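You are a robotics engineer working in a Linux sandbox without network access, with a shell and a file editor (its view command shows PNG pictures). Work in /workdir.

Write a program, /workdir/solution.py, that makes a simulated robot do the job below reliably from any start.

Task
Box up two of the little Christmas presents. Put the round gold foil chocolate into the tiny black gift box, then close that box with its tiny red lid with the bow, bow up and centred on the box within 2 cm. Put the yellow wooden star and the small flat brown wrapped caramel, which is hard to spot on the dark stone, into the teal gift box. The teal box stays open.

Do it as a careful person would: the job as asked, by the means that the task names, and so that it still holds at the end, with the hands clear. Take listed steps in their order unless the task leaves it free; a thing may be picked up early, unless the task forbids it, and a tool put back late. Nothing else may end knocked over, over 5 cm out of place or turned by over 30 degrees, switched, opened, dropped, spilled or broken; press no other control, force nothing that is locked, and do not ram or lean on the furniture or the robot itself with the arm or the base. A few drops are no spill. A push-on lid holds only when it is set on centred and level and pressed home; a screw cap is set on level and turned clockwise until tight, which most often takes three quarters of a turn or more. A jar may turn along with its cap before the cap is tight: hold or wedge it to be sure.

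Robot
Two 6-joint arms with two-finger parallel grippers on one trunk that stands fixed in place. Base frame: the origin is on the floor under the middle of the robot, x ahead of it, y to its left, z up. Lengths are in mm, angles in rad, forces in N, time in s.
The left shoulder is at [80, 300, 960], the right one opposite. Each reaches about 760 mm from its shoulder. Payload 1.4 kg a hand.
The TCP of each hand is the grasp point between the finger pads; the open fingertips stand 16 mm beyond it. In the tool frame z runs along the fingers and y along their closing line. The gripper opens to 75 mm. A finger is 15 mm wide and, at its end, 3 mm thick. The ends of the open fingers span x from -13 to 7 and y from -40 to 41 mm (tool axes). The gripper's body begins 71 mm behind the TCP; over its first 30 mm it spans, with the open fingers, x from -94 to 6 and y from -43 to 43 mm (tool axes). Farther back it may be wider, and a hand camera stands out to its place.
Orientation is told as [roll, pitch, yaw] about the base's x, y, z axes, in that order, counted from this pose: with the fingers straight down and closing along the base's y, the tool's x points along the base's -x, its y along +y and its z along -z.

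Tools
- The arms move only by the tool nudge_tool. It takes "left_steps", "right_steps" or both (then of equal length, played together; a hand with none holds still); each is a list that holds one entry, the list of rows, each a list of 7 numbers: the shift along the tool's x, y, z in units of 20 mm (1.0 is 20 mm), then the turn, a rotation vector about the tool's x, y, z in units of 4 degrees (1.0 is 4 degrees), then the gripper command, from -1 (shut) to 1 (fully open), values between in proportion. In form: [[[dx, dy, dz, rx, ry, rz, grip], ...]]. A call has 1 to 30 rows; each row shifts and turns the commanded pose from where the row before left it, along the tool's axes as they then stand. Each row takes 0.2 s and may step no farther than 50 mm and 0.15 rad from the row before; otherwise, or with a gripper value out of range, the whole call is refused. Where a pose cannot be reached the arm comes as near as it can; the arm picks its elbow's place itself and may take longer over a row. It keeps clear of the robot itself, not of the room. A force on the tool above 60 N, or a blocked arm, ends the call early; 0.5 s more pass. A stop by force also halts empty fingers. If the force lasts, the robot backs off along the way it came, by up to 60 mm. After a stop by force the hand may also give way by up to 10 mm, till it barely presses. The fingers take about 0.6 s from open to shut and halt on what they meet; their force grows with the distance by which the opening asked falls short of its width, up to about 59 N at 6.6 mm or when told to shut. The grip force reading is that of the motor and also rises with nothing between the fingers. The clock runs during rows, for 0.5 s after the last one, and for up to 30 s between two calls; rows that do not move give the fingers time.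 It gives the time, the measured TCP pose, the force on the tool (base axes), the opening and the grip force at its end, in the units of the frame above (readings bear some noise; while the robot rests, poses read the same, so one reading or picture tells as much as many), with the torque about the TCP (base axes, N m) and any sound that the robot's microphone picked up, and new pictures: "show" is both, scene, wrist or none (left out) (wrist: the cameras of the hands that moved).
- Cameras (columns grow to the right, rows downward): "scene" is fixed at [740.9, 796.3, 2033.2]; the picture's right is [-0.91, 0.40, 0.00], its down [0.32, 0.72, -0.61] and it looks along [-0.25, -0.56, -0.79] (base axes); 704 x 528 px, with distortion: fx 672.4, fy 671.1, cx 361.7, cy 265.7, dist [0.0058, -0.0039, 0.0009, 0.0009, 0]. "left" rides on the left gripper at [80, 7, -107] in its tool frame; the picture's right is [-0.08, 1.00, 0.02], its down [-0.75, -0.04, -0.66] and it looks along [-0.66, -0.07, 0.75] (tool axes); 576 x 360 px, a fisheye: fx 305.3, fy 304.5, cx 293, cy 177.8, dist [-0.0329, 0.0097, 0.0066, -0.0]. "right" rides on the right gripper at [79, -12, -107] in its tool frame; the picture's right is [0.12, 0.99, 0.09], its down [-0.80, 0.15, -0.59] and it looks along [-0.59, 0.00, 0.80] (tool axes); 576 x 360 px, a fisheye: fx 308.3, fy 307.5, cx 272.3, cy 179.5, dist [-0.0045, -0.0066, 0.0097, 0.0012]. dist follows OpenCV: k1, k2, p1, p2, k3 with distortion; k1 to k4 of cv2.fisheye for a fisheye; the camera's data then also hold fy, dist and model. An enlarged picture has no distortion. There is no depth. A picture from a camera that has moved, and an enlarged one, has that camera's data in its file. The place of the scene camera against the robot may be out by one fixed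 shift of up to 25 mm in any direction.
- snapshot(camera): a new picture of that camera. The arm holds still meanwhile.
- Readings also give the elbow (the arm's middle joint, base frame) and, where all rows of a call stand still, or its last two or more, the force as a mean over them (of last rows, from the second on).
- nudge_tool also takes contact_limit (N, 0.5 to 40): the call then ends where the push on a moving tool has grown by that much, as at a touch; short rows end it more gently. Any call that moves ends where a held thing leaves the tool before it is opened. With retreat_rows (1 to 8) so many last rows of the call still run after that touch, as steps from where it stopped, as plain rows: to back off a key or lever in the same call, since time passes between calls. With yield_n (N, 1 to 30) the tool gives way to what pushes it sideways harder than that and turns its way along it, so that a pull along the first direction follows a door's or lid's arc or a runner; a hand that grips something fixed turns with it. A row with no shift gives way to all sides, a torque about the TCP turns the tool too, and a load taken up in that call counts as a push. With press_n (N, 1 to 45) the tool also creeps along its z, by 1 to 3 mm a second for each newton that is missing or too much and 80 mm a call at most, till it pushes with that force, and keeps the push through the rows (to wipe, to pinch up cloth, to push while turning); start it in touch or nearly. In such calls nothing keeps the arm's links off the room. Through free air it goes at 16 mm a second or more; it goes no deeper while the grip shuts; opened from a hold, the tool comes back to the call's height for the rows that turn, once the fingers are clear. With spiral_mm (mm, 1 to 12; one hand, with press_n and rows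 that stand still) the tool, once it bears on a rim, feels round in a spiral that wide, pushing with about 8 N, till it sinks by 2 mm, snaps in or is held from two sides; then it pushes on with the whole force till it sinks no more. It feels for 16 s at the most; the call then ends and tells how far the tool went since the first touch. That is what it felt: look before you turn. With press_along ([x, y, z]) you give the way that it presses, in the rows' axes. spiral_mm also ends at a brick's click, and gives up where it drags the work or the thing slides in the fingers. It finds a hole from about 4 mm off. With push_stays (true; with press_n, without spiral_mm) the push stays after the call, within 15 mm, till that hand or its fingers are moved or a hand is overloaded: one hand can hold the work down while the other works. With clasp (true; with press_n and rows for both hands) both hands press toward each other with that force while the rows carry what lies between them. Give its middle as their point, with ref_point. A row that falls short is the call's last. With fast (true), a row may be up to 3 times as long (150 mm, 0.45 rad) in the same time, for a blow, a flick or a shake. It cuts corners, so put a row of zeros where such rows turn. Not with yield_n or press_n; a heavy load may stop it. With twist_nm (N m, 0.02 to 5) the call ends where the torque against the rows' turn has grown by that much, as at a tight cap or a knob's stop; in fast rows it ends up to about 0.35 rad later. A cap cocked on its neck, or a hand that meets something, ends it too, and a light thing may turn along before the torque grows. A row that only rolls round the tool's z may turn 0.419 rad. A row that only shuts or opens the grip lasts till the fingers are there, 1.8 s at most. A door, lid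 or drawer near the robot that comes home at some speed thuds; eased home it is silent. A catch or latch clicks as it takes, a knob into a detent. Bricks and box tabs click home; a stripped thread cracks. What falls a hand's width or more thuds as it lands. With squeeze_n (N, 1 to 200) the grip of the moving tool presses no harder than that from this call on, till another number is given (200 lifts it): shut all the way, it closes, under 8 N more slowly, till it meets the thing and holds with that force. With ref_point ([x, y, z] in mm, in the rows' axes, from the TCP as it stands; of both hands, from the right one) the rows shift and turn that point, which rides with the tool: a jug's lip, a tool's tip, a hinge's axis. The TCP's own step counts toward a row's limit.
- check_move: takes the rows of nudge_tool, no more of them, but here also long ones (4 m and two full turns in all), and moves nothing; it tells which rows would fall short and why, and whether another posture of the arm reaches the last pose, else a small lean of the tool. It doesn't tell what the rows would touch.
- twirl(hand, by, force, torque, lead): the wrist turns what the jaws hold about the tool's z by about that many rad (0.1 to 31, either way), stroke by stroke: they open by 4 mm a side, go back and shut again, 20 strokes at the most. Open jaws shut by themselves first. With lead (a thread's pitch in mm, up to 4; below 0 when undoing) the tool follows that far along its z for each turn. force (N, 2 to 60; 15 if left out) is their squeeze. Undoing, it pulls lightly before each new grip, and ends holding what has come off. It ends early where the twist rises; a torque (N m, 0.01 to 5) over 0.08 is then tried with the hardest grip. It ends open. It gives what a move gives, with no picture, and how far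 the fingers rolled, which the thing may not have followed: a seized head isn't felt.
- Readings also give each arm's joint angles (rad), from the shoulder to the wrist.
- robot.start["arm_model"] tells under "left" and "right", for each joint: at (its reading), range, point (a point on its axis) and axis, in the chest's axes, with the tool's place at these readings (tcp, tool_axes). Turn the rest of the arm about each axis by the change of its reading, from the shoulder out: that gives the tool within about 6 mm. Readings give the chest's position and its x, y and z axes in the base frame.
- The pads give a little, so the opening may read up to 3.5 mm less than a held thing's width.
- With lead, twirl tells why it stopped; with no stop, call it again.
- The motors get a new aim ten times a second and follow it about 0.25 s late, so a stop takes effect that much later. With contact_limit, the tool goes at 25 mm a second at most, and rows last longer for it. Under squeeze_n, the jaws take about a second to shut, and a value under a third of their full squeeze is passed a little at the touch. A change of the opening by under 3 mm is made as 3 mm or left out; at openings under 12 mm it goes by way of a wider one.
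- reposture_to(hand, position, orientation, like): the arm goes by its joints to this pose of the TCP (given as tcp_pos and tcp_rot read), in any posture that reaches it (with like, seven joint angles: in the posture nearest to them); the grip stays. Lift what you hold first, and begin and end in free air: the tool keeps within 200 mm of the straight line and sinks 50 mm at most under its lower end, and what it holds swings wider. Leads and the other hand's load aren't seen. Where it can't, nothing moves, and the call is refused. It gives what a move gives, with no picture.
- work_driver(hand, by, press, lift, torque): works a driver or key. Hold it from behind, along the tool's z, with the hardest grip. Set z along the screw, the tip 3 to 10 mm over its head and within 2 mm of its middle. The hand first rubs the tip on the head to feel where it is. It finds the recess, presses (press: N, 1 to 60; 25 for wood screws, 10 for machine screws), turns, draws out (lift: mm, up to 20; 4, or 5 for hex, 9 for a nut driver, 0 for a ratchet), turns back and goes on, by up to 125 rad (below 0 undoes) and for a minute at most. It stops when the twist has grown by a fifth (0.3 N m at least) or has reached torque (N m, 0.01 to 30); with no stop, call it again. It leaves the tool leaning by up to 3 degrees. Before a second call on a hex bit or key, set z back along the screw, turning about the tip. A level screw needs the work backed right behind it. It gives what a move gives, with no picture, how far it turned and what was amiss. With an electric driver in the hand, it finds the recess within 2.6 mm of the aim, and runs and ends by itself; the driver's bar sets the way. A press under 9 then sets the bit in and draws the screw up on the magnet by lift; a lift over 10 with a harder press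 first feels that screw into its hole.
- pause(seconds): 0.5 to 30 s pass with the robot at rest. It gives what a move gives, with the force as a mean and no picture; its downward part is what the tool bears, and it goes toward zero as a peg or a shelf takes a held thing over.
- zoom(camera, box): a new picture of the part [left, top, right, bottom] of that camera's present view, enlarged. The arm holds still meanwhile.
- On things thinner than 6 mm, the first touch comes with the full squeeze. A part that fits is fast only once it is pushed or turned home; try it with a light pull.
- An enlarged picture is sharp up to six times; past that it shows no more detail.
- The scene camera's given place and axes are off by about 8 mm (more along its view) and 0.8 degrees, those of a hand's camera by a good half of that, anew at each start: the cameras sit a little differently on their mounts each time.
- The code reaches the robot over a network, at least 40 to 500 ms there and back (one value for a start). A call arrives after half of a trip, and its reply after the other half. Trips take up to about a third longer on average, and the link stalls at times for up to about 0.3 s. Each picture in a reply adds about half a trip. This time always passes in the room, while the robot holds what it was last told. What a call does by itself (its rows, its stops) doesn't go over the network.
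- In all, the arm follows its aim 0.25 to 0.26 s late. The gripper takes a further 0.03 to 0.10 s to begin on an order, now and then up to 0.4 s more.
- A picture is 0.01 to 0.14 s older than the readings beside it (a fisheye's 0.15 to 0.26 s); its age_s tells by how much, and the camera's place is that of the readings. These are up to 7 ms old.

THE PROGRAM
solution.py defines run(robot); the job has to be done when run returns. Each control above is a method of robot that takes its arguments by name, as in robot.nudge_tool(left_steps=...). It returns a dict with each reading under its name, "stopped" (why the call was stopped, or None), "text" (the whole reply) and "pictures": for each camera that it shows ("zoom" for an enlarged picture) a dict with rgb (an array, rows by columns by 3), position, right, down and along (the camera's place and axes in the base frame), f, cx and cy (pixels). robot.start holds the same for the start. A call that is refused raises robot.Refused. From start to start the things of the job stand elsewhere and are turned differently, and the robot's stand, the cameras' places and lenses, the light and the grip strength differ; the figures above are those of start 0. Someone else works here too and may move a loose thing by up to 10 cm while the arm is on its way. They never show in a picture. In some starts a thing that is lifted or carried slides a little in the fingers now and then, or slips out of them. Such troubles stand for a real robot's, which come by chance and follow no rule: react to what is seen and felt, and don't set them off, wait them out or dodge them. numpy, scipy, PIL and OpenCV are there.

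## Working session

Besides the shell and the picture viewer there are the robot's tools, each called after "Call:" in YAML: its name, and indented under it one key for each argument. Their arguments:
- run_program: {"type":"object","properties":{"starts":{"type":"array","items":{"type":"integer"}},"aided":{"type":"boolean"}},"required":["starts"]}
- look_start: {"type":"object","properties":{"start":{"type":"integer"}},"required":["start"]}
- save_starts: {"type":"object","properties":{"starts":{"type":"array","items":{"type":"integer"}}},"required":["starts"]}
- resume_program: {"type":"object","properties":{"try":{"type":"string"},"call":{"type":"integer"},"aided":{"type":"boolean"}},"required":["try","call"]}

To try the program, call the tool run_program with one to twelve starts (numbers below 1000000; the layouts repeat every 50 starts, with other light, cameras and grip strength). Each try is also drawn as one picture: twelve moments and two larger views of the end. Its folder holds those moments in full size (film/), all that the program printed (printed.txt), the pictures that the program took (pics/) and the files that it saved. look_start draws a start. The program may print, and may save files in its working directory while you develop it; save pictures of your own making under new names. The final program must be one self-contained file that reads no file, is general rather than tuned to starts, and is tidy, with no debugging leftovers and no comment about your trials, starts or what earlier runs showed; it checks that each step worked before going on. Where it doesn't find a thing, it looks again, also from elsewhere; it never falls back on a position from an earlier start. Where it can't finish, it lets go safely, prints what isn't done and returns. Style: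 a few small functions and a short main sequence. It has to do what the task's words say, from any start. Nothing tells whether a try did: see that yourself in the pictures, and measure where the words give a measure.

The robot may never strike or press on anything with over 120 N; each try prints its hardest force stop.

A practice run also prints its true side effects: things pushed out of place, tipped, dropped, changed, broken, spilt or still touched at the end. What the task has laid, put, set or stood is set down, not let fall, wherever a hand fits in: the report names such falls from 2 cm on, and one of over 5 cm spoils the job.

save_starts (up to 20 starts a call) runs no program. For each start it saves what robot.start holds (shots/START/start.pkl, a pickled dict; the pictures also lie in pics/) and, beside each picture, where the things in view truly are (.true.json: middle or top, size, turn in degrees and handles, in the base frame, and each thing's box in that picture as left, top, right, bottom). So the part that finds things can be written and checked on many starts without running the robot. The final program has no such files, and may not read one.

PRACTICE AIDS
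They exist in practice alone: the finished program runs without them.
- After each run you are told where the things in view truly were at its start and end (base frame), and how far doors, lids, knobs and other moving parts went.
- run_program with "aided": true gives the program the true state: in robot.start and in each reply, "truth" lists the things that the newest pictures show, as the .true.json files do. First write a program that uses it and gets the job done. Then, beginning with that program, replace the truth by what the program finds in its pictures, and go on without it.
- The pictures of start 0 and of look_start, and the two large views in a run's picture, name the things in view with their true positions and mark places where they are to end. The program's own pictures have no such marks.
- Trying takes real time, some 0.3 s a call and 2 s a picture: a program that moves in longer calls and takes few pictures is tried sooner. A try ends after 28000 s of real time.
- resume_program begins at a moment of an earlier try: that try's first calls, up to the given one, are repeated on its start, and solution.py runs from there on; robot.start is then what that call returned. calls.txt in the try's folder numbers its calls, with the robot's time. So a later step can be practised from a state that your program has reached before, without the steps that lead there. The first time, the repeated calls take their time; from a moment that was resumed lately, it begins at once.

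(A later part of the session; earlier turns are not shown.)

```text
start 152: the program did not end by itself; ended at 189 s after 137 calls; force stops 0; side effects: none; picture: runs/054_start152/film.png
truly, at the start (base frame, mm): foil chocolate middle [488.0, -154.0, 925.0], turned 132.0 degrees; small gift box middle [495.0, -269.0, 930.0], turned 74.0 degrees; lid with a bow middle [582.0, -159.0, 926.0], turned -53.0 degrees; wooden star middle [677.0, 332.0, 924.0], turned -57.0 degrees; gift box middle [556.0, 210.0, 947.0], turned -34.0 degrees; wrapped caramel middle [587.0, -28.0, 926.0], turned 101.0 degrees; front packing tape middle [709.0, -320.0, 1001.0], turned -93.0 degrees; mug middle [798.0, 255.0, 965.0], turned -140.0 degrees; box lid middle [580.0, -636.0, 937.0], turned -88.0 degrees; teaspoon middle [823.0, 127.0, 920.0], turned -147.0 degrees
truly, at the end (base frame, mm): foil chocolate middle [495.0, -269.0, 929.0], turned 105.0 degrees; small gift box middle [495.0, -269.0, 930.0], turned 74.0 degrees; lid with a bow middle [497.0, -268.0, 953.0], turned -105.0 degrees; wooden star middle [677.0, 332.0, 924.0], turned -57.0 degrees; gift box middle [556.0, 210.0, 947.0], turned -34.0 degrees; wrapped caramel middle [587.0, -28.0, 926.0], turned 101.0 degrees; box lid middle [580.0, -636.0, 937.0], turned -88.0 degrees
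truly, parts that move: top kitchen chest drawer slides from 0 (shut) to 585 (open) mm: 0 at the start, 0 to 0 on the way, 0 at the end; second kitchen chest drawer slides from 0 (shut) to 585 (open) mm: 0 at the start, 0 to 0 on the way, 0 at the end
h caramel (([591.0 -28.7 0.0 y172 t0] 0.578) ([591.1 -28.6 0.0 y172 t0] 0.576))
  stock teal box[558.8 207.9 0.0 y55 t0] star[677.8 325.5 0.0 y32 t0] lid[579.9 -160.7 0.0 y127 t0] black box[492.2 -269.3 0.0 y73 t0] chocolate*[492.6 -269.4 0.0 y-18 t0] caramel[591.0 -28.7 0.0 y172 t0]
    plan_move (left right) . . lid black box . -> (right [0.0 5.1 20.2 y90 t28] 58 None)
#97 pick . right lid [0.0 5.1 20.2 y90 t28] 58
      look27 [577.0 -168.7 81.3 y-142 t34] reg 93 [ 0.3 -1.3 -0.6]
    confirm lid () wrist 0.68
      look28 [575.5 -163.1 62.2 y-142 t32] reg 87 [ 0.6 -0.1  0.3]
      look29 [576.3 -161.9 47.9 y-142 t31] reg 81 [-0.2  0.3  0. ]
    confirm lid () wrist 0.68
#104 touch_down . right [575.3 -163.5 20.2 y-145 t28]
      look30 [575.5 -163.4 18.9 y-145 t28] reg 54 [-0.2 -0.2 -0.2]
    grip 0.0 -> gap 55.0 force 1.4 [573.8 -163.4 18.6 y-145 t28]
      area [1.3 0.2] 832
      look31 [573.2 -163.2 48.7 y-145 t30] reg 70 [ 0.9 -0.1 -3.3]
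#112 seat . right black box
    best_seat . right black box -> [-0.0 0.0 27.0 y-0 t0]
      area [1.3 0.2] 763
      look32 [484.9 -261.1 83.4 y163 t33] reg 58 [-1.8  2.   0.5]
    confirm black box () wrist 0.73
    best_seat . right black box -> [-0.0 0.0 27.0 y-0 t0]
      area [1.3 0.2] 707
      look33 [485.3 -270.8 75.0 y162 t32] reg 82 [-0.1  0.2  0.4]
      area [1.3 0.2] 723
      look34 [486.2 -270.8 59.1 y163 t30] reg 73 [ 0.1 -1.4 -0.2]
      area [1.3 0.2] 728
      look35 [487.2 -270.3 55.7 y163 t30] reg 69 [ 0.2 -0.4  0.2]
      area [1.3 0.2] 725
      look36 [487.1 -267.8 51.9 y163 t29] reg 66 [-0.  -0.2  0.1]
    confirm black box () wrist 0.75
#122 touch_down . right [487.5 -267.8 45.9 y162 t28]
#123 release . right 13 39
    grip 71.0 -> gap 71.2 force 0.1 [487.6 -267.0 46.6 y163 t28]
      look37 [487.4 -266.1 76.2 y162 t32] reg 72 [-0.   0.4 -0.6]
#128 take_stock .
    search teal box (([558.8 207.9 0.0 y55 t0] 0.724) ([558.9 208.0 0.0 y55 t0] 0.724))
    search star (([677.9 325.5 0.0 y32 t0] 0.786) ([662.8 334.6 0.0 y4 t0] 0.291))
    search lid (([496.2 -246.6 0.0 y70 t0] 0.615) ([712.7 -284.8 0.0 y57 t0] 0.0891))
    search chocolate (([620.4 -28.8 0.0 y-4 t0] 0.339) ([819.6 -80.5 0.0 y17 t0] 0.303))
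    search caramel (([591.9 -28.7 0.0 y171 t0] 0.57) ([592.4 -28.6 0.0 y172 t0] 0.556))
  stock teal box[558.8 207.9 0.0 y55 t0] star[677.9 325.6 0.0 y32 t0] lid*[493.5 -266.8 27.0 y70 t0] black box[492.1 -269.2 0.0 y72 t0] chocolate*[492.6 -269.4 0.0 y-18 t0] caramel[591.4 -28.6 0.0 y172 t0]

start 153: the program ran to its end; ended at 790 s after 420 calls; force stops 0; side effects: ring box lid broken; picture: runs/054_start153/film.png
truly, at the start (base frame, mm): foil chocolate middle [530.0, -177.0, 919.0], turned -47.0 degrees; small gift box middle [498.0, -419.0, 924.0], turned 139.0 degrees; lid with a bow middle [442.0, -177.0, 920.0], turned 48.0 degrees; wooden star middle [445.0, 259.0, 919.0], turned 51.0 degrees; gift box middle [487.0, 126.0, 942.0], turned 76.0 degrees; wrapped caramel middle [516.0, -48.0, 920.0], turned 66.0 degrees; front packing tape middle [619.0, -409.0, 996.0], turned -95.0 degrees; marker pen middle [695.0, -217.0, 919.0], turned -105.0 degrees; top kitchen chest drawer middle [657.0, -114.0, 779.0], slid to 0.0 (shut 0.0, open 585.0); mug middle [681.0, 182.0, 960.0], turned -154.0 degrees; marker cap middle [744.0, -232.0, 919.0], turned -105.0 degrees
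truly, at the end (base frame, mm): foil chocolate middle [441.0, -460.0, 923.0], turned 31.0 degrees; small gift box middle [439.0, -460.0, 924.0], turned 140.0 degrees; lid with a bow middle [440.0, -460.0, 945.0], turned -41.0 degrees; wooden star middle [445.0, 259.0, 919.0], turned 51.0 degrees; gift box middle [489.0, 125.0, 942.0], turned 77.0 degrees; wrapped caramel middle [490.0, 125.0, 924.0], turned 58.0 degrees; box lid middle [475.0, -707.0, 932.0], turned -67.0 degrees; front packing tape middle [619.0, -409.0, 996.0], turned -95.0 degrees
truly, parts that move: top kitchen chest drawer slides from 0 (shut) to 585 (open) mm: 0 at the start, 0 to 0 on the way, 0 at the end; second kitchen chest drawer slides from 0 (shut) to 585 (open) mm: 0 at the start, 0 to 0 on the way, 0 at the end
                                                                                                                                                                                                                                                                                                                                                                                                                                                                                                                                                                                                                                                                                                                                                                                                                                                                                                                                                                                                                                                                                                                                                                                                                                                                                                                                                                                                                                                                                                                                                                                                                                                   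                                                                                                                                                                                                                                                                                                                                                                                                                                                                                                                                                                                       Not done: the star is no;  #72 the black box is not where it was; #203 the star is nowhere to be seen; #230 the star is nowhere to be seen; #257 the star is nowhere to be seen; #284 the star is nowhere to be seen; #311 the star is nowhere to be seen; #338 the star is nowhere to be seen; #365 the star is nowhere to be seen;  real 1143 s cpu 184

start 155: the program ran to its end; ended at 563 s after 364 calls; force stops 0; side effects: none; picture: runs/054_start155/film.png
truly, at the start (base frame, mm): foil chocolate middle [685.0, -152.0, 921.0], turned -40.0 degrees; small gift box middle [713.0, -365.0, 926.0], turned -33.0 degrees; lid with a bow middle [507.0, 252.0, 922.0], turned -118.0 degrees; wooden star middle [559.0, -246.0, 921.0], turned 46.0 degrees; gift box middle [713.0, 144.0, 944.0], turned 4.0 degrees; wrapped caramel middle [518.0, 8.0, 922.0], turned -142.0 degrees; front packing tape middle [773.0, -361.0, 998.0], turned -85.0 degrees; marker pen middle [814.0, -159.0, 921.0], turned -95.0 degrees; top kitchen chest drawer middle [759.0, -64.0, 781.0], slid to 0.0 (shut 0.0, open 585.0)
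truly, at the end (base frame, mm): foil chocolate middle [714.0, -366.0, 925.0], turned -24.0 degrees; small gift box middle [713.0, -363.0, 926.0], turned -38.0 degrees; lid with a bow middle [714.0, -363.0, 947.0], turned 142.0 degrees; wooden star middle [714.0, 149.0, 925.0], turned -1.0 degrees; gift box middle [713.0, 144.0, 944.0], turned 4.0 degrees; wrapped caramel middle [712.0, 143.0, 942.0], turned -64.0 degrees
truly, parts that move: top kitchen chest drawer slides from 0 (shut) to 585 (open) mm: 0 at the start, 0 to 0 on the way, 0 at the end; second kitchen chest drawer slides from 0 (shut) to 585 (open) mm: 0 at the start, 0 to 0 on the way, 0 at the end
                                                                                                                                                                                                                                                                                                                                                                                                                                                                                                                                                                                                                                                                                                                                                                                                                                                                                                                                                                                                                                                                                                                                                                                                                                                                                                                                                                                                                                                                                                                                                                                                                                                                                                                                                                                       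                                                                                                                                                                                                                                                                                                                                                                                                                                                                                                                                                                                                                                                                                                                #111 the lid is not where it was; #146 the black box is not where it was;  real 849 s cpu 92

start 156: the program ran to its end; ended at 468 s after 278 calls; force stops 0; side effects: none; picture: runs/054_start156/film.png
truly, at the start (base frame, mm): foil chocolate middle [571.0, -342.0, 909.0], turned 16.0 degrees; small gift box middle [425.0, -180.0, 914.0], turned -49.0 degrees; lid with a bow middle [414.0, 192.0, 910.0], turned 23.0 degrees; wooden star middle [539.0, -399.0, 909.0], turned 21.0 degrees; gift box middle [635.0, 60.0, 932.0], turned -7.0 degrees; wrapped caramel middle [419.0, -88.0, 910.0], turned -170.0 degrees; front packing tape middle [643.0, -378.0, 986.0], turned -89.0 degrees; mug middle [694.0, 288.0, 950.0], turned -122.0 degrees; marker pen middle [699.0, -179.0, 909.0], turned -99.0 degrees; top kitchen chest drawer middle [651.0, -80.0, 769.0], slid to 0.0 (shut 0.0, open 585.0); plastic cup middle [694.0, 504.0, 800.0], turned -84.0 degrees
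truly, at the end (base frame, mm): small gift box middle [425.0, -180.0, 914.0], turned -49.0 degrees; lid with a bow middle [426.0, -180.0, 937.0], turned -47.0 degrees; wooden star middle [631.0, 54.0, 913.0], turned 66.0 degrees; gift box middle [635.0, 61.0, 932.0], turned -6.0 degrees; wrapped caramel middle [627.0, 57.0, 930.0], turned -128.0 degrees; front packing tape middle [643.0, -378.0, 986.0], turned -89.0 degrees; box lid middle [492.0, -802.0, 922.0], turned -109.0 degrees
truly, parts that move: top kitchen chest drawer slides from 0 (shut) to 585 (open) mm: 0 at the start, 0 to 0 on the way, 0 at the end; second kitchen chest drawer slides from 0 (shut) to 585 (open) mm: 0 at the start, 0 to 0 on the way, 0 at the end
                                                                                                                                                                                                                                                                                                                                                                                                                                                                                                                                                                                                                                                                                                                                                                                                                                                                                                                                                                                                                                                                                                                                                                                                                                                                                                                                                                                                                                                                                                                                                                                                                                                                                                                      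                                                                                                                                                                                                                                                                                                                                                                                                                                                                                                                                                                                                                                                                                                                                                                                                                                                           real 858 s cpu 135

start 159: the program ran to its end; ended at 423 s after 282 calls; force stops 0; side effects: none; picture: runs/054_start159/film.png
truly, at the start (base frame, mm): foil chocolate middle [530.0, -28.0, 925.0], turned -8.0 degrees; small gift box middle [525.0, -146.0, 930.0], turned 61.0 degrees; lid with a bow middle [615.0, -416.0, 926.0], turned 40.0 degrees; wooden star middle [638.0, 358.0, 924.0], turned -129.0 degrees; gift box middle [606.0, 216.0, 947.0], turned 13.0 degrees; wrapped caramel middle [514.0, 62.0, 926.0], turned 105.0 degrees; front packing tape middle [758.0, -312.0, 1001.0], turned -89.0 degrees; mug middle [760.0, 285.0, 966.0], turned -129.0 degrees; box lid middle [590.0, -685.0, 937.0], turned -97.0 degrees; marker pen middle [811.0, -112.0, 925.0], turned -99.0 degrees
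truly, at the end (base frame, mm): foil chocolate middle [587.0, -214.0, 929.0], turned -65.0 degrees; small gift box middle [587.0, -214.0, 930.0], turned 61.0 degrees; lid with a bow middle [588.0, -213.0, 953.0], turned 59.0 degrees; gift box middle [606.0, 216.0, 947.0], turned 13.0 degrees; wrapped caramel middle [607.0, 215.0, 946.0], turned 84.0 degrees
truly, parts that move: top kitchen chest drawer slides from 0 (shut) to 585 (open) mm: 0 at the start, 0 to 0 on the way, 0 at the end; second kitchen chest drawer slides from 0 (shut) to 585 (open) mm: 0 at the start, 0 to 0 on the way, 0 at the end; filter tap handle turns from 0 (shut) to 90 (open) degrees: -0 at the start, -0 to -0 on the way, -0 at the end
                                                                                                                                                                                                                                                                                                                                                                                                                                                                                                                                                                                                                                                                                                                                                                                                                                                                                                                                                                                                                                                                                                                                                                                                                                                                                                                                                                                                                                                                                                                                                                                                                                                                                                                                       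                                                                                                                                                                                                                                                                                                                                                                                                                                                                                                                                                                                                                                                                                                                                                                                                  #77 the black box is not where it was;  real 751 s cpu 109

start 162: the program ran to its end; ended at 509 s after 253 calls; force stops 0; side effects: none; picture: runs/054_start162/film.png
truly, at the start (base frame, mm): foil chocolate middle [532.0, -98.0, 927.0], turned -41.0 degrees; small gift box middle [442.0, -182.0, 932.0], turned -146.0 degrees; lid with a bow middle [580.0, -349.0, 928.0], turned -81.0 degrees; wooden star middle [426.0, 303.0, 926.0], turned 135.0 degrees; gift box middle [597.0, 100.0, 949.0], turned 14.0 degrees; wrapped caramel middle [440.0, 144.0, 928.0], turned 60.0 degrees; front packing tape middle [660.0, -292.0, 1003.0], turned -89.0 degrees; mug middle [717.0, 344.0, 967.0], turned -158.0 degrees; box lid middle [518.0, -688.0, 939.0], turned -66.0 degrees; marker pen middle [713.0, -93.0, 927.0], turned -99.0 degrees
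truly, at the end (base frame, mm): foil chocolate middle [477.0, -226.0, 931.0], turned -89.0 degrees; small gift box middle [475.0, -225.0, 932.0], turned -141.0 degrees; lid with a bow middle [475.0, -225.0, 953.0], turned -141.0 degrees; wooden star middle [588.0, 106.0, 930.0], turned 139.0 degrees; gift box middle [597.0, 101.0, 949.0], turned 14.0 degrees; wrapped caramel middle [598.0, 100.0, 948.0], turned 73.0 degrees; box lid middle [518.0, -688.0, 939.0], turned -66.0 degrees
truly, parts that move: top kitchen chest drawer slides from 0 (shut) to 585 (open) mm: 0 at the start, 0 to 0 on the way, 0 at the end; second kitchen chest drawer slides from 0 (shut) to 585 (open) mm: 0 at the start, 0 to 0 on the way, 0 at the end
                                                                                                                                                                                                                                                                                                                                                                                                                                                                                                                                                                                                                                                                                                                                                                                                                                                                                                                                                                                                                                                                                                                                                                                                                                                                                                                                                                                                                                                                                                                                                                                                                                                                                                                       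                                                                                                                                                                                                                                                                                                                                                                                                                                                                                                                                                                                                                                                                                                                                                                                                         #184 the caramel is creeping out of the fingers;  real 794 s cpu 99

start 165: the program ran to its end; ended at 387 s after 290 calls; force stops 0; side effects: none; picture: runs/054_start165/film.png
truly, at the start (base frame, mm): foil chocolate middle [425.0, 28.0, 926.0], turned -58.0 degrees; small gift box middle [618.0, -302.0, 931.0], turned -118.0 degrees; lid with a bow middle [586.0, -82.0, 927.0], turned 143.0 degrees; wooden star middle [519.0, 422.0, 925.0], turned -72.0 degrees; gift box middle [602.0, 165.0, 948.0], turned 0.0 degrees; wrapped caramel middle [477.0, 96.0, 927.0], turned -138.0 degrees; front packing tape middle [690.0, -227.0, 1002.0], turned -83.0 degrees; box lid middle [629.0, -556.0, 938.0], turned -111.0 degrees
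truly, at the end (base frame, mm): foil chocolate middle [618.0, -304.0, 930.0], turned -70.0 degrees; small gift box middle [619.0, -304.0, 931.0], turned -117.0 degrees; lid with a bow middle [619.0, -304.0, 954.0], turned 62.0 degrees; wooden star middle [598.0, 170.0, 929.0], turned -79.0 degrees; gift box middle [602.0, 167.0, 948.0], turned -1.0 degrees; wrapped caramel middle [602.0, 168.0, 947.0], turned -122.0 degrees
truly, parts that move: top kitchen chest drawer slides from 0 (shut) to 585 (open) mm: 0 at the start, 0 to 0 on the way, 0 at the end; second kitchen chest drawer slides from 0 (shut) to 585 (open) mm: 0 at the start, 0 to 0 on the way, 0 at the end; filter tap handle turns from 0 (shut) to 90 (open) degrees: -0 at the start, -0 to -0 on the way, -0 at the end
                                                                                                                                                                                                                                                                                                                                                                                                                                                                                                                                                                                                                                                                                                                                                                                                                                                                                                                                                                                                                                                                                                                                                                                                                                                                                                                                                                                                                                                                                                                                                                                                                                                                   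                                                                                                                                                                                                                                                                                                                                                                                                                                                                                                                                                                                                                                                                                                                                                                                                                                        #115 the lid has left the fingers; #154 the lid has left the fingers;  real 679 s cpu 82

start 168: the program ran to its end; ended at 506 s after 345 calls; force stops 0; side effects: none; picture: runs/054_start168/film.png
truly, at the start (base frame, mm): foil chocolate middle [616.0, 96.0, 923.0], turned -103.0 degrees; small gift box middle [524.0, -42.0, 928.0], turned 74.0 degrees; lid with a bow middle [536.0, 260.0, 924.0], turned 177.0 degrees; wooden star middle [648.0, -329.0, 923.0], turned -24.0 degrees; gift box middle [718.0, 260.0, 946.0], turned 150.0 degrees; wrapped caramel middle [516.0, 91.0, 924.0], turned 157.0 degrees; box lid middle [632.0, -557.0, 936.0], turned -147.0 degrees; front packing tape middle [763.0, -233.0, 1000.0], turned -88.0 degrees; mug middle [784.0, 373.0, 964.0], turned -88.0 degrees; teaspoon middle [846.0, 205.0, 920.0], turned -154.0 degrees; top kitchen chest drawer middle [764.0, 65.0, 782.0], slid to 0.0 (shut 0.0,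 open 585.0)
truly, at the end (base frame, mm): foil chocolate middle [523.0, -41.0, 927.0], turned -83.0 degrees; small gift box middle [524.0, -42.0, 928.0], turned 74.0 degrees; lid with a bow middle [524.0, -42.0, 951.0], turned 74.0 degrees; wooden star middle [718.0, 259.0, 927.0], turned 91.0 degrees; gift box middle [718.0, 260.0, 946.0], turned 150.0 degrees; wrapped caramel middle [724.0, 268.0, 944.0], turned 84.0 degrees
truly, parts that move: top kitchen chest drawer slides from 0 (shut) to 585 (open) mm: 0 at the start, 0 to 0 on the way, 0 at the end; second kitchen chest drawer slides from 0 (shut) to 585 (open) mm: 0 at the start, 0 to 0 on the way, 0 at the end
                                                                                                                                                                                                                                                                                                                                                                                                                                                                                                                                                                                                                                                                                                                                                                                                                                                                                                                                                                                                                                                                                                                                                                                                                                                                                                                                                                                                                                                                                                                                                                                                                                                                                                                                                                              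                                                                                                                                                                                                                                                                                                                                                                                                                                                                                                                                                                                                                                                                                                                                                                                                    real 778 s cpu 93

start 169: the program ran to its end; ended at 555 s after 406 calls; force stops 0; side effects: none; picture: runs/054_start169/film.png
truly, at the start (base frame, mm): foil chocolate middle [498.0, -40.0, 920.0], turned -50.0 degrees; small gift box middle [546.0, -321.0, 925.0], turned 10.0 degrees; lid with a bow middle [486.0, 253.0, 921.0], turned 121.0 degrees; wooden star middle [722.0, -270.0, 919.0], turned -51.0 degrees; gift box middle [696.0, 87.0, 942.0], turned -73.0 degrees; wrapped caramel middle [563.0, -42.0, 921.0], turned 144.0 degrees; front packing tape middle [775.0, -345.0, 996.0], turned -84.0 degrees; mug middle [706.0, 284.0, 960.0], turned -87.0 degrees; marker pen middle [812.0, -142.0, 920.0], turned -94.0 degrees
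truly, at the end (base frame, mm): foil chocolate middle [545.0, -323.0, 924.0], turned -151.0 degrees; small gift box middle [546.0, -321.0, 925.0], turned 11.0 degrees; lid with a bow middle [551.0, -321.0, 946.0], turned 11.0 degrees; wooden star middle [698.0, 89.0, 923.0], turned -3.0 degrees; gift box middle [697.0, 87.0, 942.0], turned -73.0 degrees; wrapped caramel middle [696.0, 76.0, 941.0], turned 90.0 degrees
truly, parts that move: top kitchen chest drawer slides from 0 (shut) to 585 (open) mm: 0 at the start, 0 to 0 on the way, 0 at the end; second kitchen chest drawer slides from 0 (shut) to 585 (open) mm: 0 at the start, 0 to 0 on the way, 0 at the end
                                                                                                                                                                                                                                                                                                                                                                                                                                                                                                                                                                                                                                                                                                                                                                                                                                                                                                                                                                                                                                                                                                                                                                                                                                                                                                                                                                                                                                                                                                                                                                                                                                                                                                                                                                                          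                                                                                                                                                                                                                                                                                                                                                                                                                                                                                                                                                                                                                                                                                                                                                   #261 the star is not where it was;  real 858 s cpu 109
```

```bash
cd /workdir && wc -l dev/parts/* && ls runs | tail -15
```

```text
   48 dev/parts/p0_head.py
   80 dev/parts/p1_geom.py
  118 dev/parts/p2_shapes.py
  178 dev/parts/p3_vision.py
  209 dev/parts/p4_counter.py
  157 dev/parts/p5_hand.py
  149 dev/parts/p6_plan.py
  382 dev/parts/p7_task.py
 1321 total
051_start85
052_start164
053_start164
054_start150
054_start151
054_start152
054_start153
054_start155
054_start156
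054_start159
054_start162
054_start164
054_start165
054_start168
054_start169
```

```bash
cd /workdir && cat dev/parts/p0* dev/parts/p6*
```

```text
"""Box up the presents: the chocolate into the black box and the lid on it, the star and the caramel into the teal box.

The scene camera finds the things by their outlines. The hands' cameras match the grain of the stone against its
picture, which tells where the soft arms truly are. A thing is moved in one grasp, or by way of a free place where
another grasp is needed, and after every move a new survey shows what is left to do.
Lengths are in mm and angles in rad; a "place" is a 4 x 4 pose, with z = 0 on the counter.
"""
from dataclasses import dataclass, replace
from functools import cached_property

import cv2
import numpy as np
from numpy.linalg import inv, norm
from scipy import ndimage
from scipy.optimize import least_squares, minimize
from scipy.spatial import ConvexHull
from scipy.spatial.transform import Rotation

SHOULDER_OUT, UPPER_ARM, FOREARM, WRIST = 20.0, 264.0, 252.2, 74.0
WRIST_TO_TCP = np.array([44.0, 0.0, 166.3])
FINGERS_DOWN = np.diag([-1, 1, -1])                       # the tool's axes where its angles read zero
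JOINT_RANGE = np.array([[-1.3, -1.0, 0.15, -1.2, -1.2, -2.04], [1.3, 1.6, 2.6, 1.75, 1.2, 2.04]])
JOINT_SPARE = np.array([0.1, 0.1, 0.12, 0.04, 0.1, 0.04])
ARM_ERRORS = np.r_[np.full(6, 0.04), np.full(3, 30.0)]    # usual offsets of the joints and of the arm's foot
FULL_GAP = 75.0
GRASP_ROOM = 15.0                                         # how much wider than a thing the fingers open
TIP_HEIGHT = 3.0                                          # least height of a hand above the counter
LEANS = np.radians([-20, -10, 0, 10, 20, 28, 35, 41, 46, 50, 52, 54])
LID_OFF = 10.0                                            # how far a lid may be off the middle of its box
MOVES = 7                                                 # for each thing, at the most
STAGING_COST = 4.0                                        # for setting a thing down on the way
FALL_COSTS = ([0, 16, 28, 43], [0, 2, 13, 40])            # for letting go that high where the hand does not fit in
DRAG_GAP, DRAG_LENGTH = 50.0, 45.0                        # for drawing a far thing nearer with one fingertip
PAD = np.array([-1.0, 0.0, 9.0])                          # the point between the pads that holds small things
PARKED = (170, 470, 100)                                  # ahead, outward and up
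OUTLOOKS = [(450, 380, 0.31, 0), (470, 210, 0.38, 0), (450, 40, 0.52, 0.44)]    # ahead, outward, lean and roll
WRIST_BOX = [108, 0, 468, 360]                            # the part of a hand camera's view that is enlarged
COUNTER_HEIGHT = 910.0                                    # a first guess, which the survey corrects
MAP_CORNER, MAP_SIZE = np.array([280.0, -660.0]), np.array([630.0, 1320.0])
GRAIN_CELL = 0.7                                          # mm for each cell of the map of the stone's grain
SLIDE, SLIDE_AND_TURN = np.eye(6)[:3], np.eye(6)[[0, 1, 5]]
MM_PER_STEP = np.repeat([1, 200], 3)                      # weighs a shift and a rotation vector alike


class Setback(Exception):
    """A step did not work, or something is not where it was."""


# ---------------------------------------------------------------- planning

class Terrain:
    """Maps of the heights on the counter, widened by safety margins."""

    def __init__(self, clutter, places, box=None):
        layers = {shape: self.draw(shape, place, clutter.shape) for shape, place in places.items()}
        self.tight = cv2.dilate(np.max([0 * clutter, *layers.values()], 0), disc(2))
        self.loose = cv2.dilate(self.tight, disc(4))
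        around = np.max([clutter, *(layers[shape] for shape in layers if shape is not box)], 0)
        self.near, self.wide = cv2.dilate(around, disc(5)), cv2.dilate(around, disc(12))
        self.travel = cv2.dilate(np.maximum(self.tight, clutter), disc(22))

    @staticmethod
    def draw(shape, place, size):
        layer = np.zeros(size, np.float32)
        for part in shape.walls or shape.parts:
            corners = carry(place, part)
            outline = cv2.convexHull(np.int32(16 * (corners[:, :2] - MAP_CORNER)))
            cv2.fillConvexPoly(layer, outline, corners[:, 2].max(), shift=4)
        return layer

    def crowding(self, tools, gaps):
        """A cost for how close a hand comes to things it has no business with."""
        near, wide = (np.sqrt(np.maximum(hand_depth(layer, tools, gaps), 0)) for layer in (self.near, self.wide))
        return near + 0.3 * wide


def depth(layer, places, points):
    """How far points that ride on each of the places reach below a map of heights."""
    points = carry(places, points)
    return np.max(on_map(layer, points) - points[..., 2], -1)


def hand_depth(layer, tools, gaps):
    batches = np.array_split(np.arange(len(tools)), 1 + len(tools) // 300)
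    return np.concatenate([depth(layer, tools[batch], hand_points(gaps[batch])) for batch in batches])


def grasps_of(thing):
    """Tool poses in a thing's frame with the fingertips just off the counter, their widths and their costs."""
    choice = grid(range(len(thing.grips)), LEANS, range(-3, 4))
    (x, y, yaw, widths), lean, slant = np.array(thing.grips)[choice[:, 0].astype(int)].T, choice[:, 1], choice[:, 2]
    tools = upright(x, y, yaw) @ turn("x", slant * thing.slant) @ turn("y", np.pi - lean) @ pose(-PAD)
    tools[:, 2, 3] += TIP_HEIGHT / (1 + abs(slant)) - carry(tools, hand_points(widths))[..., 2].min(1)
    fine = carry(tools, FINGER * (1, 0, 1))[..., 2].min(1) < thing.waist
    return tools[fine], widths[fine], (((lean - 0.3) / 0.5)**2 + slant**2)[fine]


def reach_costs(hand, terrain, places, grasps, widths):
    """For each place (rows) and grasp, the cost of taking a thing up or setting it down there."""
    tools = places[:, None] @ grasps
    costs = hand.strain(tools)
    able = np.isfinite(costs)
    gaps = np.broadcast_to(widths + GRASP_ROOM, able.shape)[able]
    blocked = hand_depth(terrain.tight, tools[able], gaps) > 4
    costs[able] += np.where(blocked, np.inf, terrain.crowding(tools[able], gaps))
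    return costs


def seats_for(hand, terrain, thing, box, box_place):
    """Poses in which a thing touches down in or on a box, how far it then settles, and their costs."""
    def tilted(x, y, z, yaw, tilt):
        outward = hand.bearing(box_place[:3, 3]) - heading(box_place)
        return box_place @ turn("z", outward) @ upright(x, y, 0, z) @ turn("y", -tilt) @ turn("z", yaw - outward)
    if thing is LID:
        yaw, tilt = grid([0, np.pi], [0, 0.1, 0.2, 0.3]).T
        return tilted(0, 0, box.size[2] + 18 * tilt, yaw, tilt), 0 * tilt, 25 * tilt
    shifts = ([0, 7, -7, -13, -19], [0, -7, 7]) if box is TEAL_BOX else ([0], [0])
    x, y, yaw, tilt = grid(*shifts, np.arange(24) * np.pi / 12, [0, -0.25, 0.25, 0.5, 0.63, 0.75, 0.85, 0.95]).T
    seats = tilted(x, y, 0, yaw, tilt) @ pose((0, 0, -thing.size[2] / 2))
    heights = depth(terrain.tight, seats, thing.skin)
    seats[:, 2, 3] += heights
    fits = heights < box.size[2] - 8
    costs = (tilt / 0.3)**2 + np.hypot(x, y) / 20 + 2 * (depth(terrain.loose, seats, thing.skin) > 20)
    return seats[fits], (heights - heights.min())[fits], costs[fits]


def seat_costs(hand, terrain, thing, seating, grasps, widths):
    """For each seat (rows) and grasp, its cost and the tool's pose at which the fingers let go."""
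    seats, settles, awkward = seating
    tools = seats[:, None] @ grasps
    able = np.isfinite(hand.strain(tools))
    rows, columns = np.nonzero(able)
    gaps = widths[columns] + thing.slack
    lifts = np.maximum(hand_depth(terrain.tight, tools[able], gaps), 0) * (thing is not LID)
    tools[rows, columns, 2, 3] += lifts
    falls, costs = lifts + settles[rows], np.full(able.shape, np.inf)
    costs[able] = np.interp(falls, *FALL_COSTS, right=np.inf) + awkward[rows] + hand.strain(tools[able])
    costs[costs > costs.min(0, initial=np.inf) + 3] = np.inf
    rows, columns = np.nonzero(np.isfinite(costs))
    costs[rows, columns] += terrain.crowding(tools[rows, columns], widths[columns] + thing.slack)
    return costs, tools


def staging_places(hand, counter, terrain, thing, origin):
    """Free places, well in from the edge, where a hand can leave a thing for the other or grasp it anew."""
    free = cv2.morphologyEx(counter.bare, cv2.MORPH_CLOSE, disc(6)) & (terrain.near == 0)
    spots = grid(range(380, 720, 5), range(-300, 301, 5))
    room = on_map(cv2.distanceTransform(free, cv2.DIST_L2, 5), spots) - thing.radius
    costs, chosen = np.where(room > 5, 3 * np.maximum(40 - room, 0), np.inf), []
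    own, other = (norm(spots - hand.base[:2, 3] * (1, side), axis=1) for side in (1, -1))
    for reach in 3 * [np.maximum(own, other)] + [own]:
        if np.isfinite(costs.min()):
            chosen.append(spots[np.argmin(reach + costs)])
            costs[norm(spots - chosen[-1], axis=1) <= 35] = np.inf
    yaws = heading(origin) - hand.bearing(origin[:3, 3]) + np.arange(-thing.period / 2, thing.period / 2, 0.2)
    return np.reshape([upright(*spot, hand.bearing(spot) + yaw) for spot in chosen for yaw in yaws], (-1, 4, 4))


def plan_drag(hands, counter, terrain, thing, place):
    """For a thing too far off to grasp well: a hand, and the poses between which one fingertip draws it nearer."""
    grasps, _, awkward = grasps_of(thing)
    hand = min(hands, key=lambda hand: apart(hand.base, place))
    outward = upright(*place[:2, 3], hand.bearing(place[:3, 3]))
    inward = pose(-DRAG_LENGTH * outward[:3, 0])
    far = apart(hand.base, place) > 560 and all(np.min(one.strain(place @ grasps) + awkward) > 9 for one in hands)
    room = on_map(counter.bare, carry(outward, grid(-thing.radius - DRAG_LENGTH - np.arange(20), [0], [0]))).any()
    if not (far and room) or depth(terrain.tight, inward @ place, thing.skin) > 1:
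        return None
    beyond, lean, side = grid([5, 0, -thing.radius / 3], np.radians([55, 60, 65]), [-1, 1]).T
    tools = (outward @ upright(beyond, 0, 0, thing.size[2] - 4) @ turn("y", np.pi - lean) @ turn("z", -side * np.pi / 2)
             @ upright(0, -side * (DRAG_GAP / 2 + 3), 0, -16))
    gaps = np.full(len(tools), DRAG_GAP)
    costs = hand.strain(tools) + terrain.crowding(tools, gaps) - beyond
    for stroke_end in (tools, inward @ tools):
        costs[hand_depth(terrain.tight, stroke_end, gaps) > 0] = np.inf
    return (hand, tools[costs.argmin()], inward @ tools[costs.argmin()]) if np.isfinite(costs.min()) else None


def plan_move(hands, counter, terrain, thing, box, places):
    """The best next move of a thing: hand, grasp, width, and a staging place unless it goes straight to the box."""
    grasps, widths, awkward = grasps_of(thing)
    at_thing, at_box = terrain(thing), terrain(thing, box)
    stages = np.concatenate([staging_places(hand, counter, at_thing, thing, places[thing]) for hand in hands])
    on_counter = np.concatenate([[places[thing]], stages])
    reach = np.array([reach_costs(hand, at_thing, on_counter, grasps, widths) for hand in hands])
    seat = [seat_costs(hand, at_box, thing, seats_for(hand, at_box, thing, box, places[box]), grasps, widths)[0]
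            for hand in hands]
    seat = np.array([costs.min(0, initial=np.inf) for costs in seat]) + awkward
    take, stage = reach[:, :1] + awkward, reach[:, 1:]
    onward = np.min(stage + seat[:, None], (0, 2)) + STAGING_COST
    totals = take + np.concatenate([seat[:, None] - awkward, stage + onward[:, None]], 1)
    if not np.isfinite(totals.min()):
        raise Setback(f"no hand can bring the {thing.name} to the {box.name}")
    hand, way, grasp = np.unravel_index(totals.argmin(), totals.shape)
    return hands[hand], grasps[grasp], widths[grasp], stages[way - 1] if way else None
```

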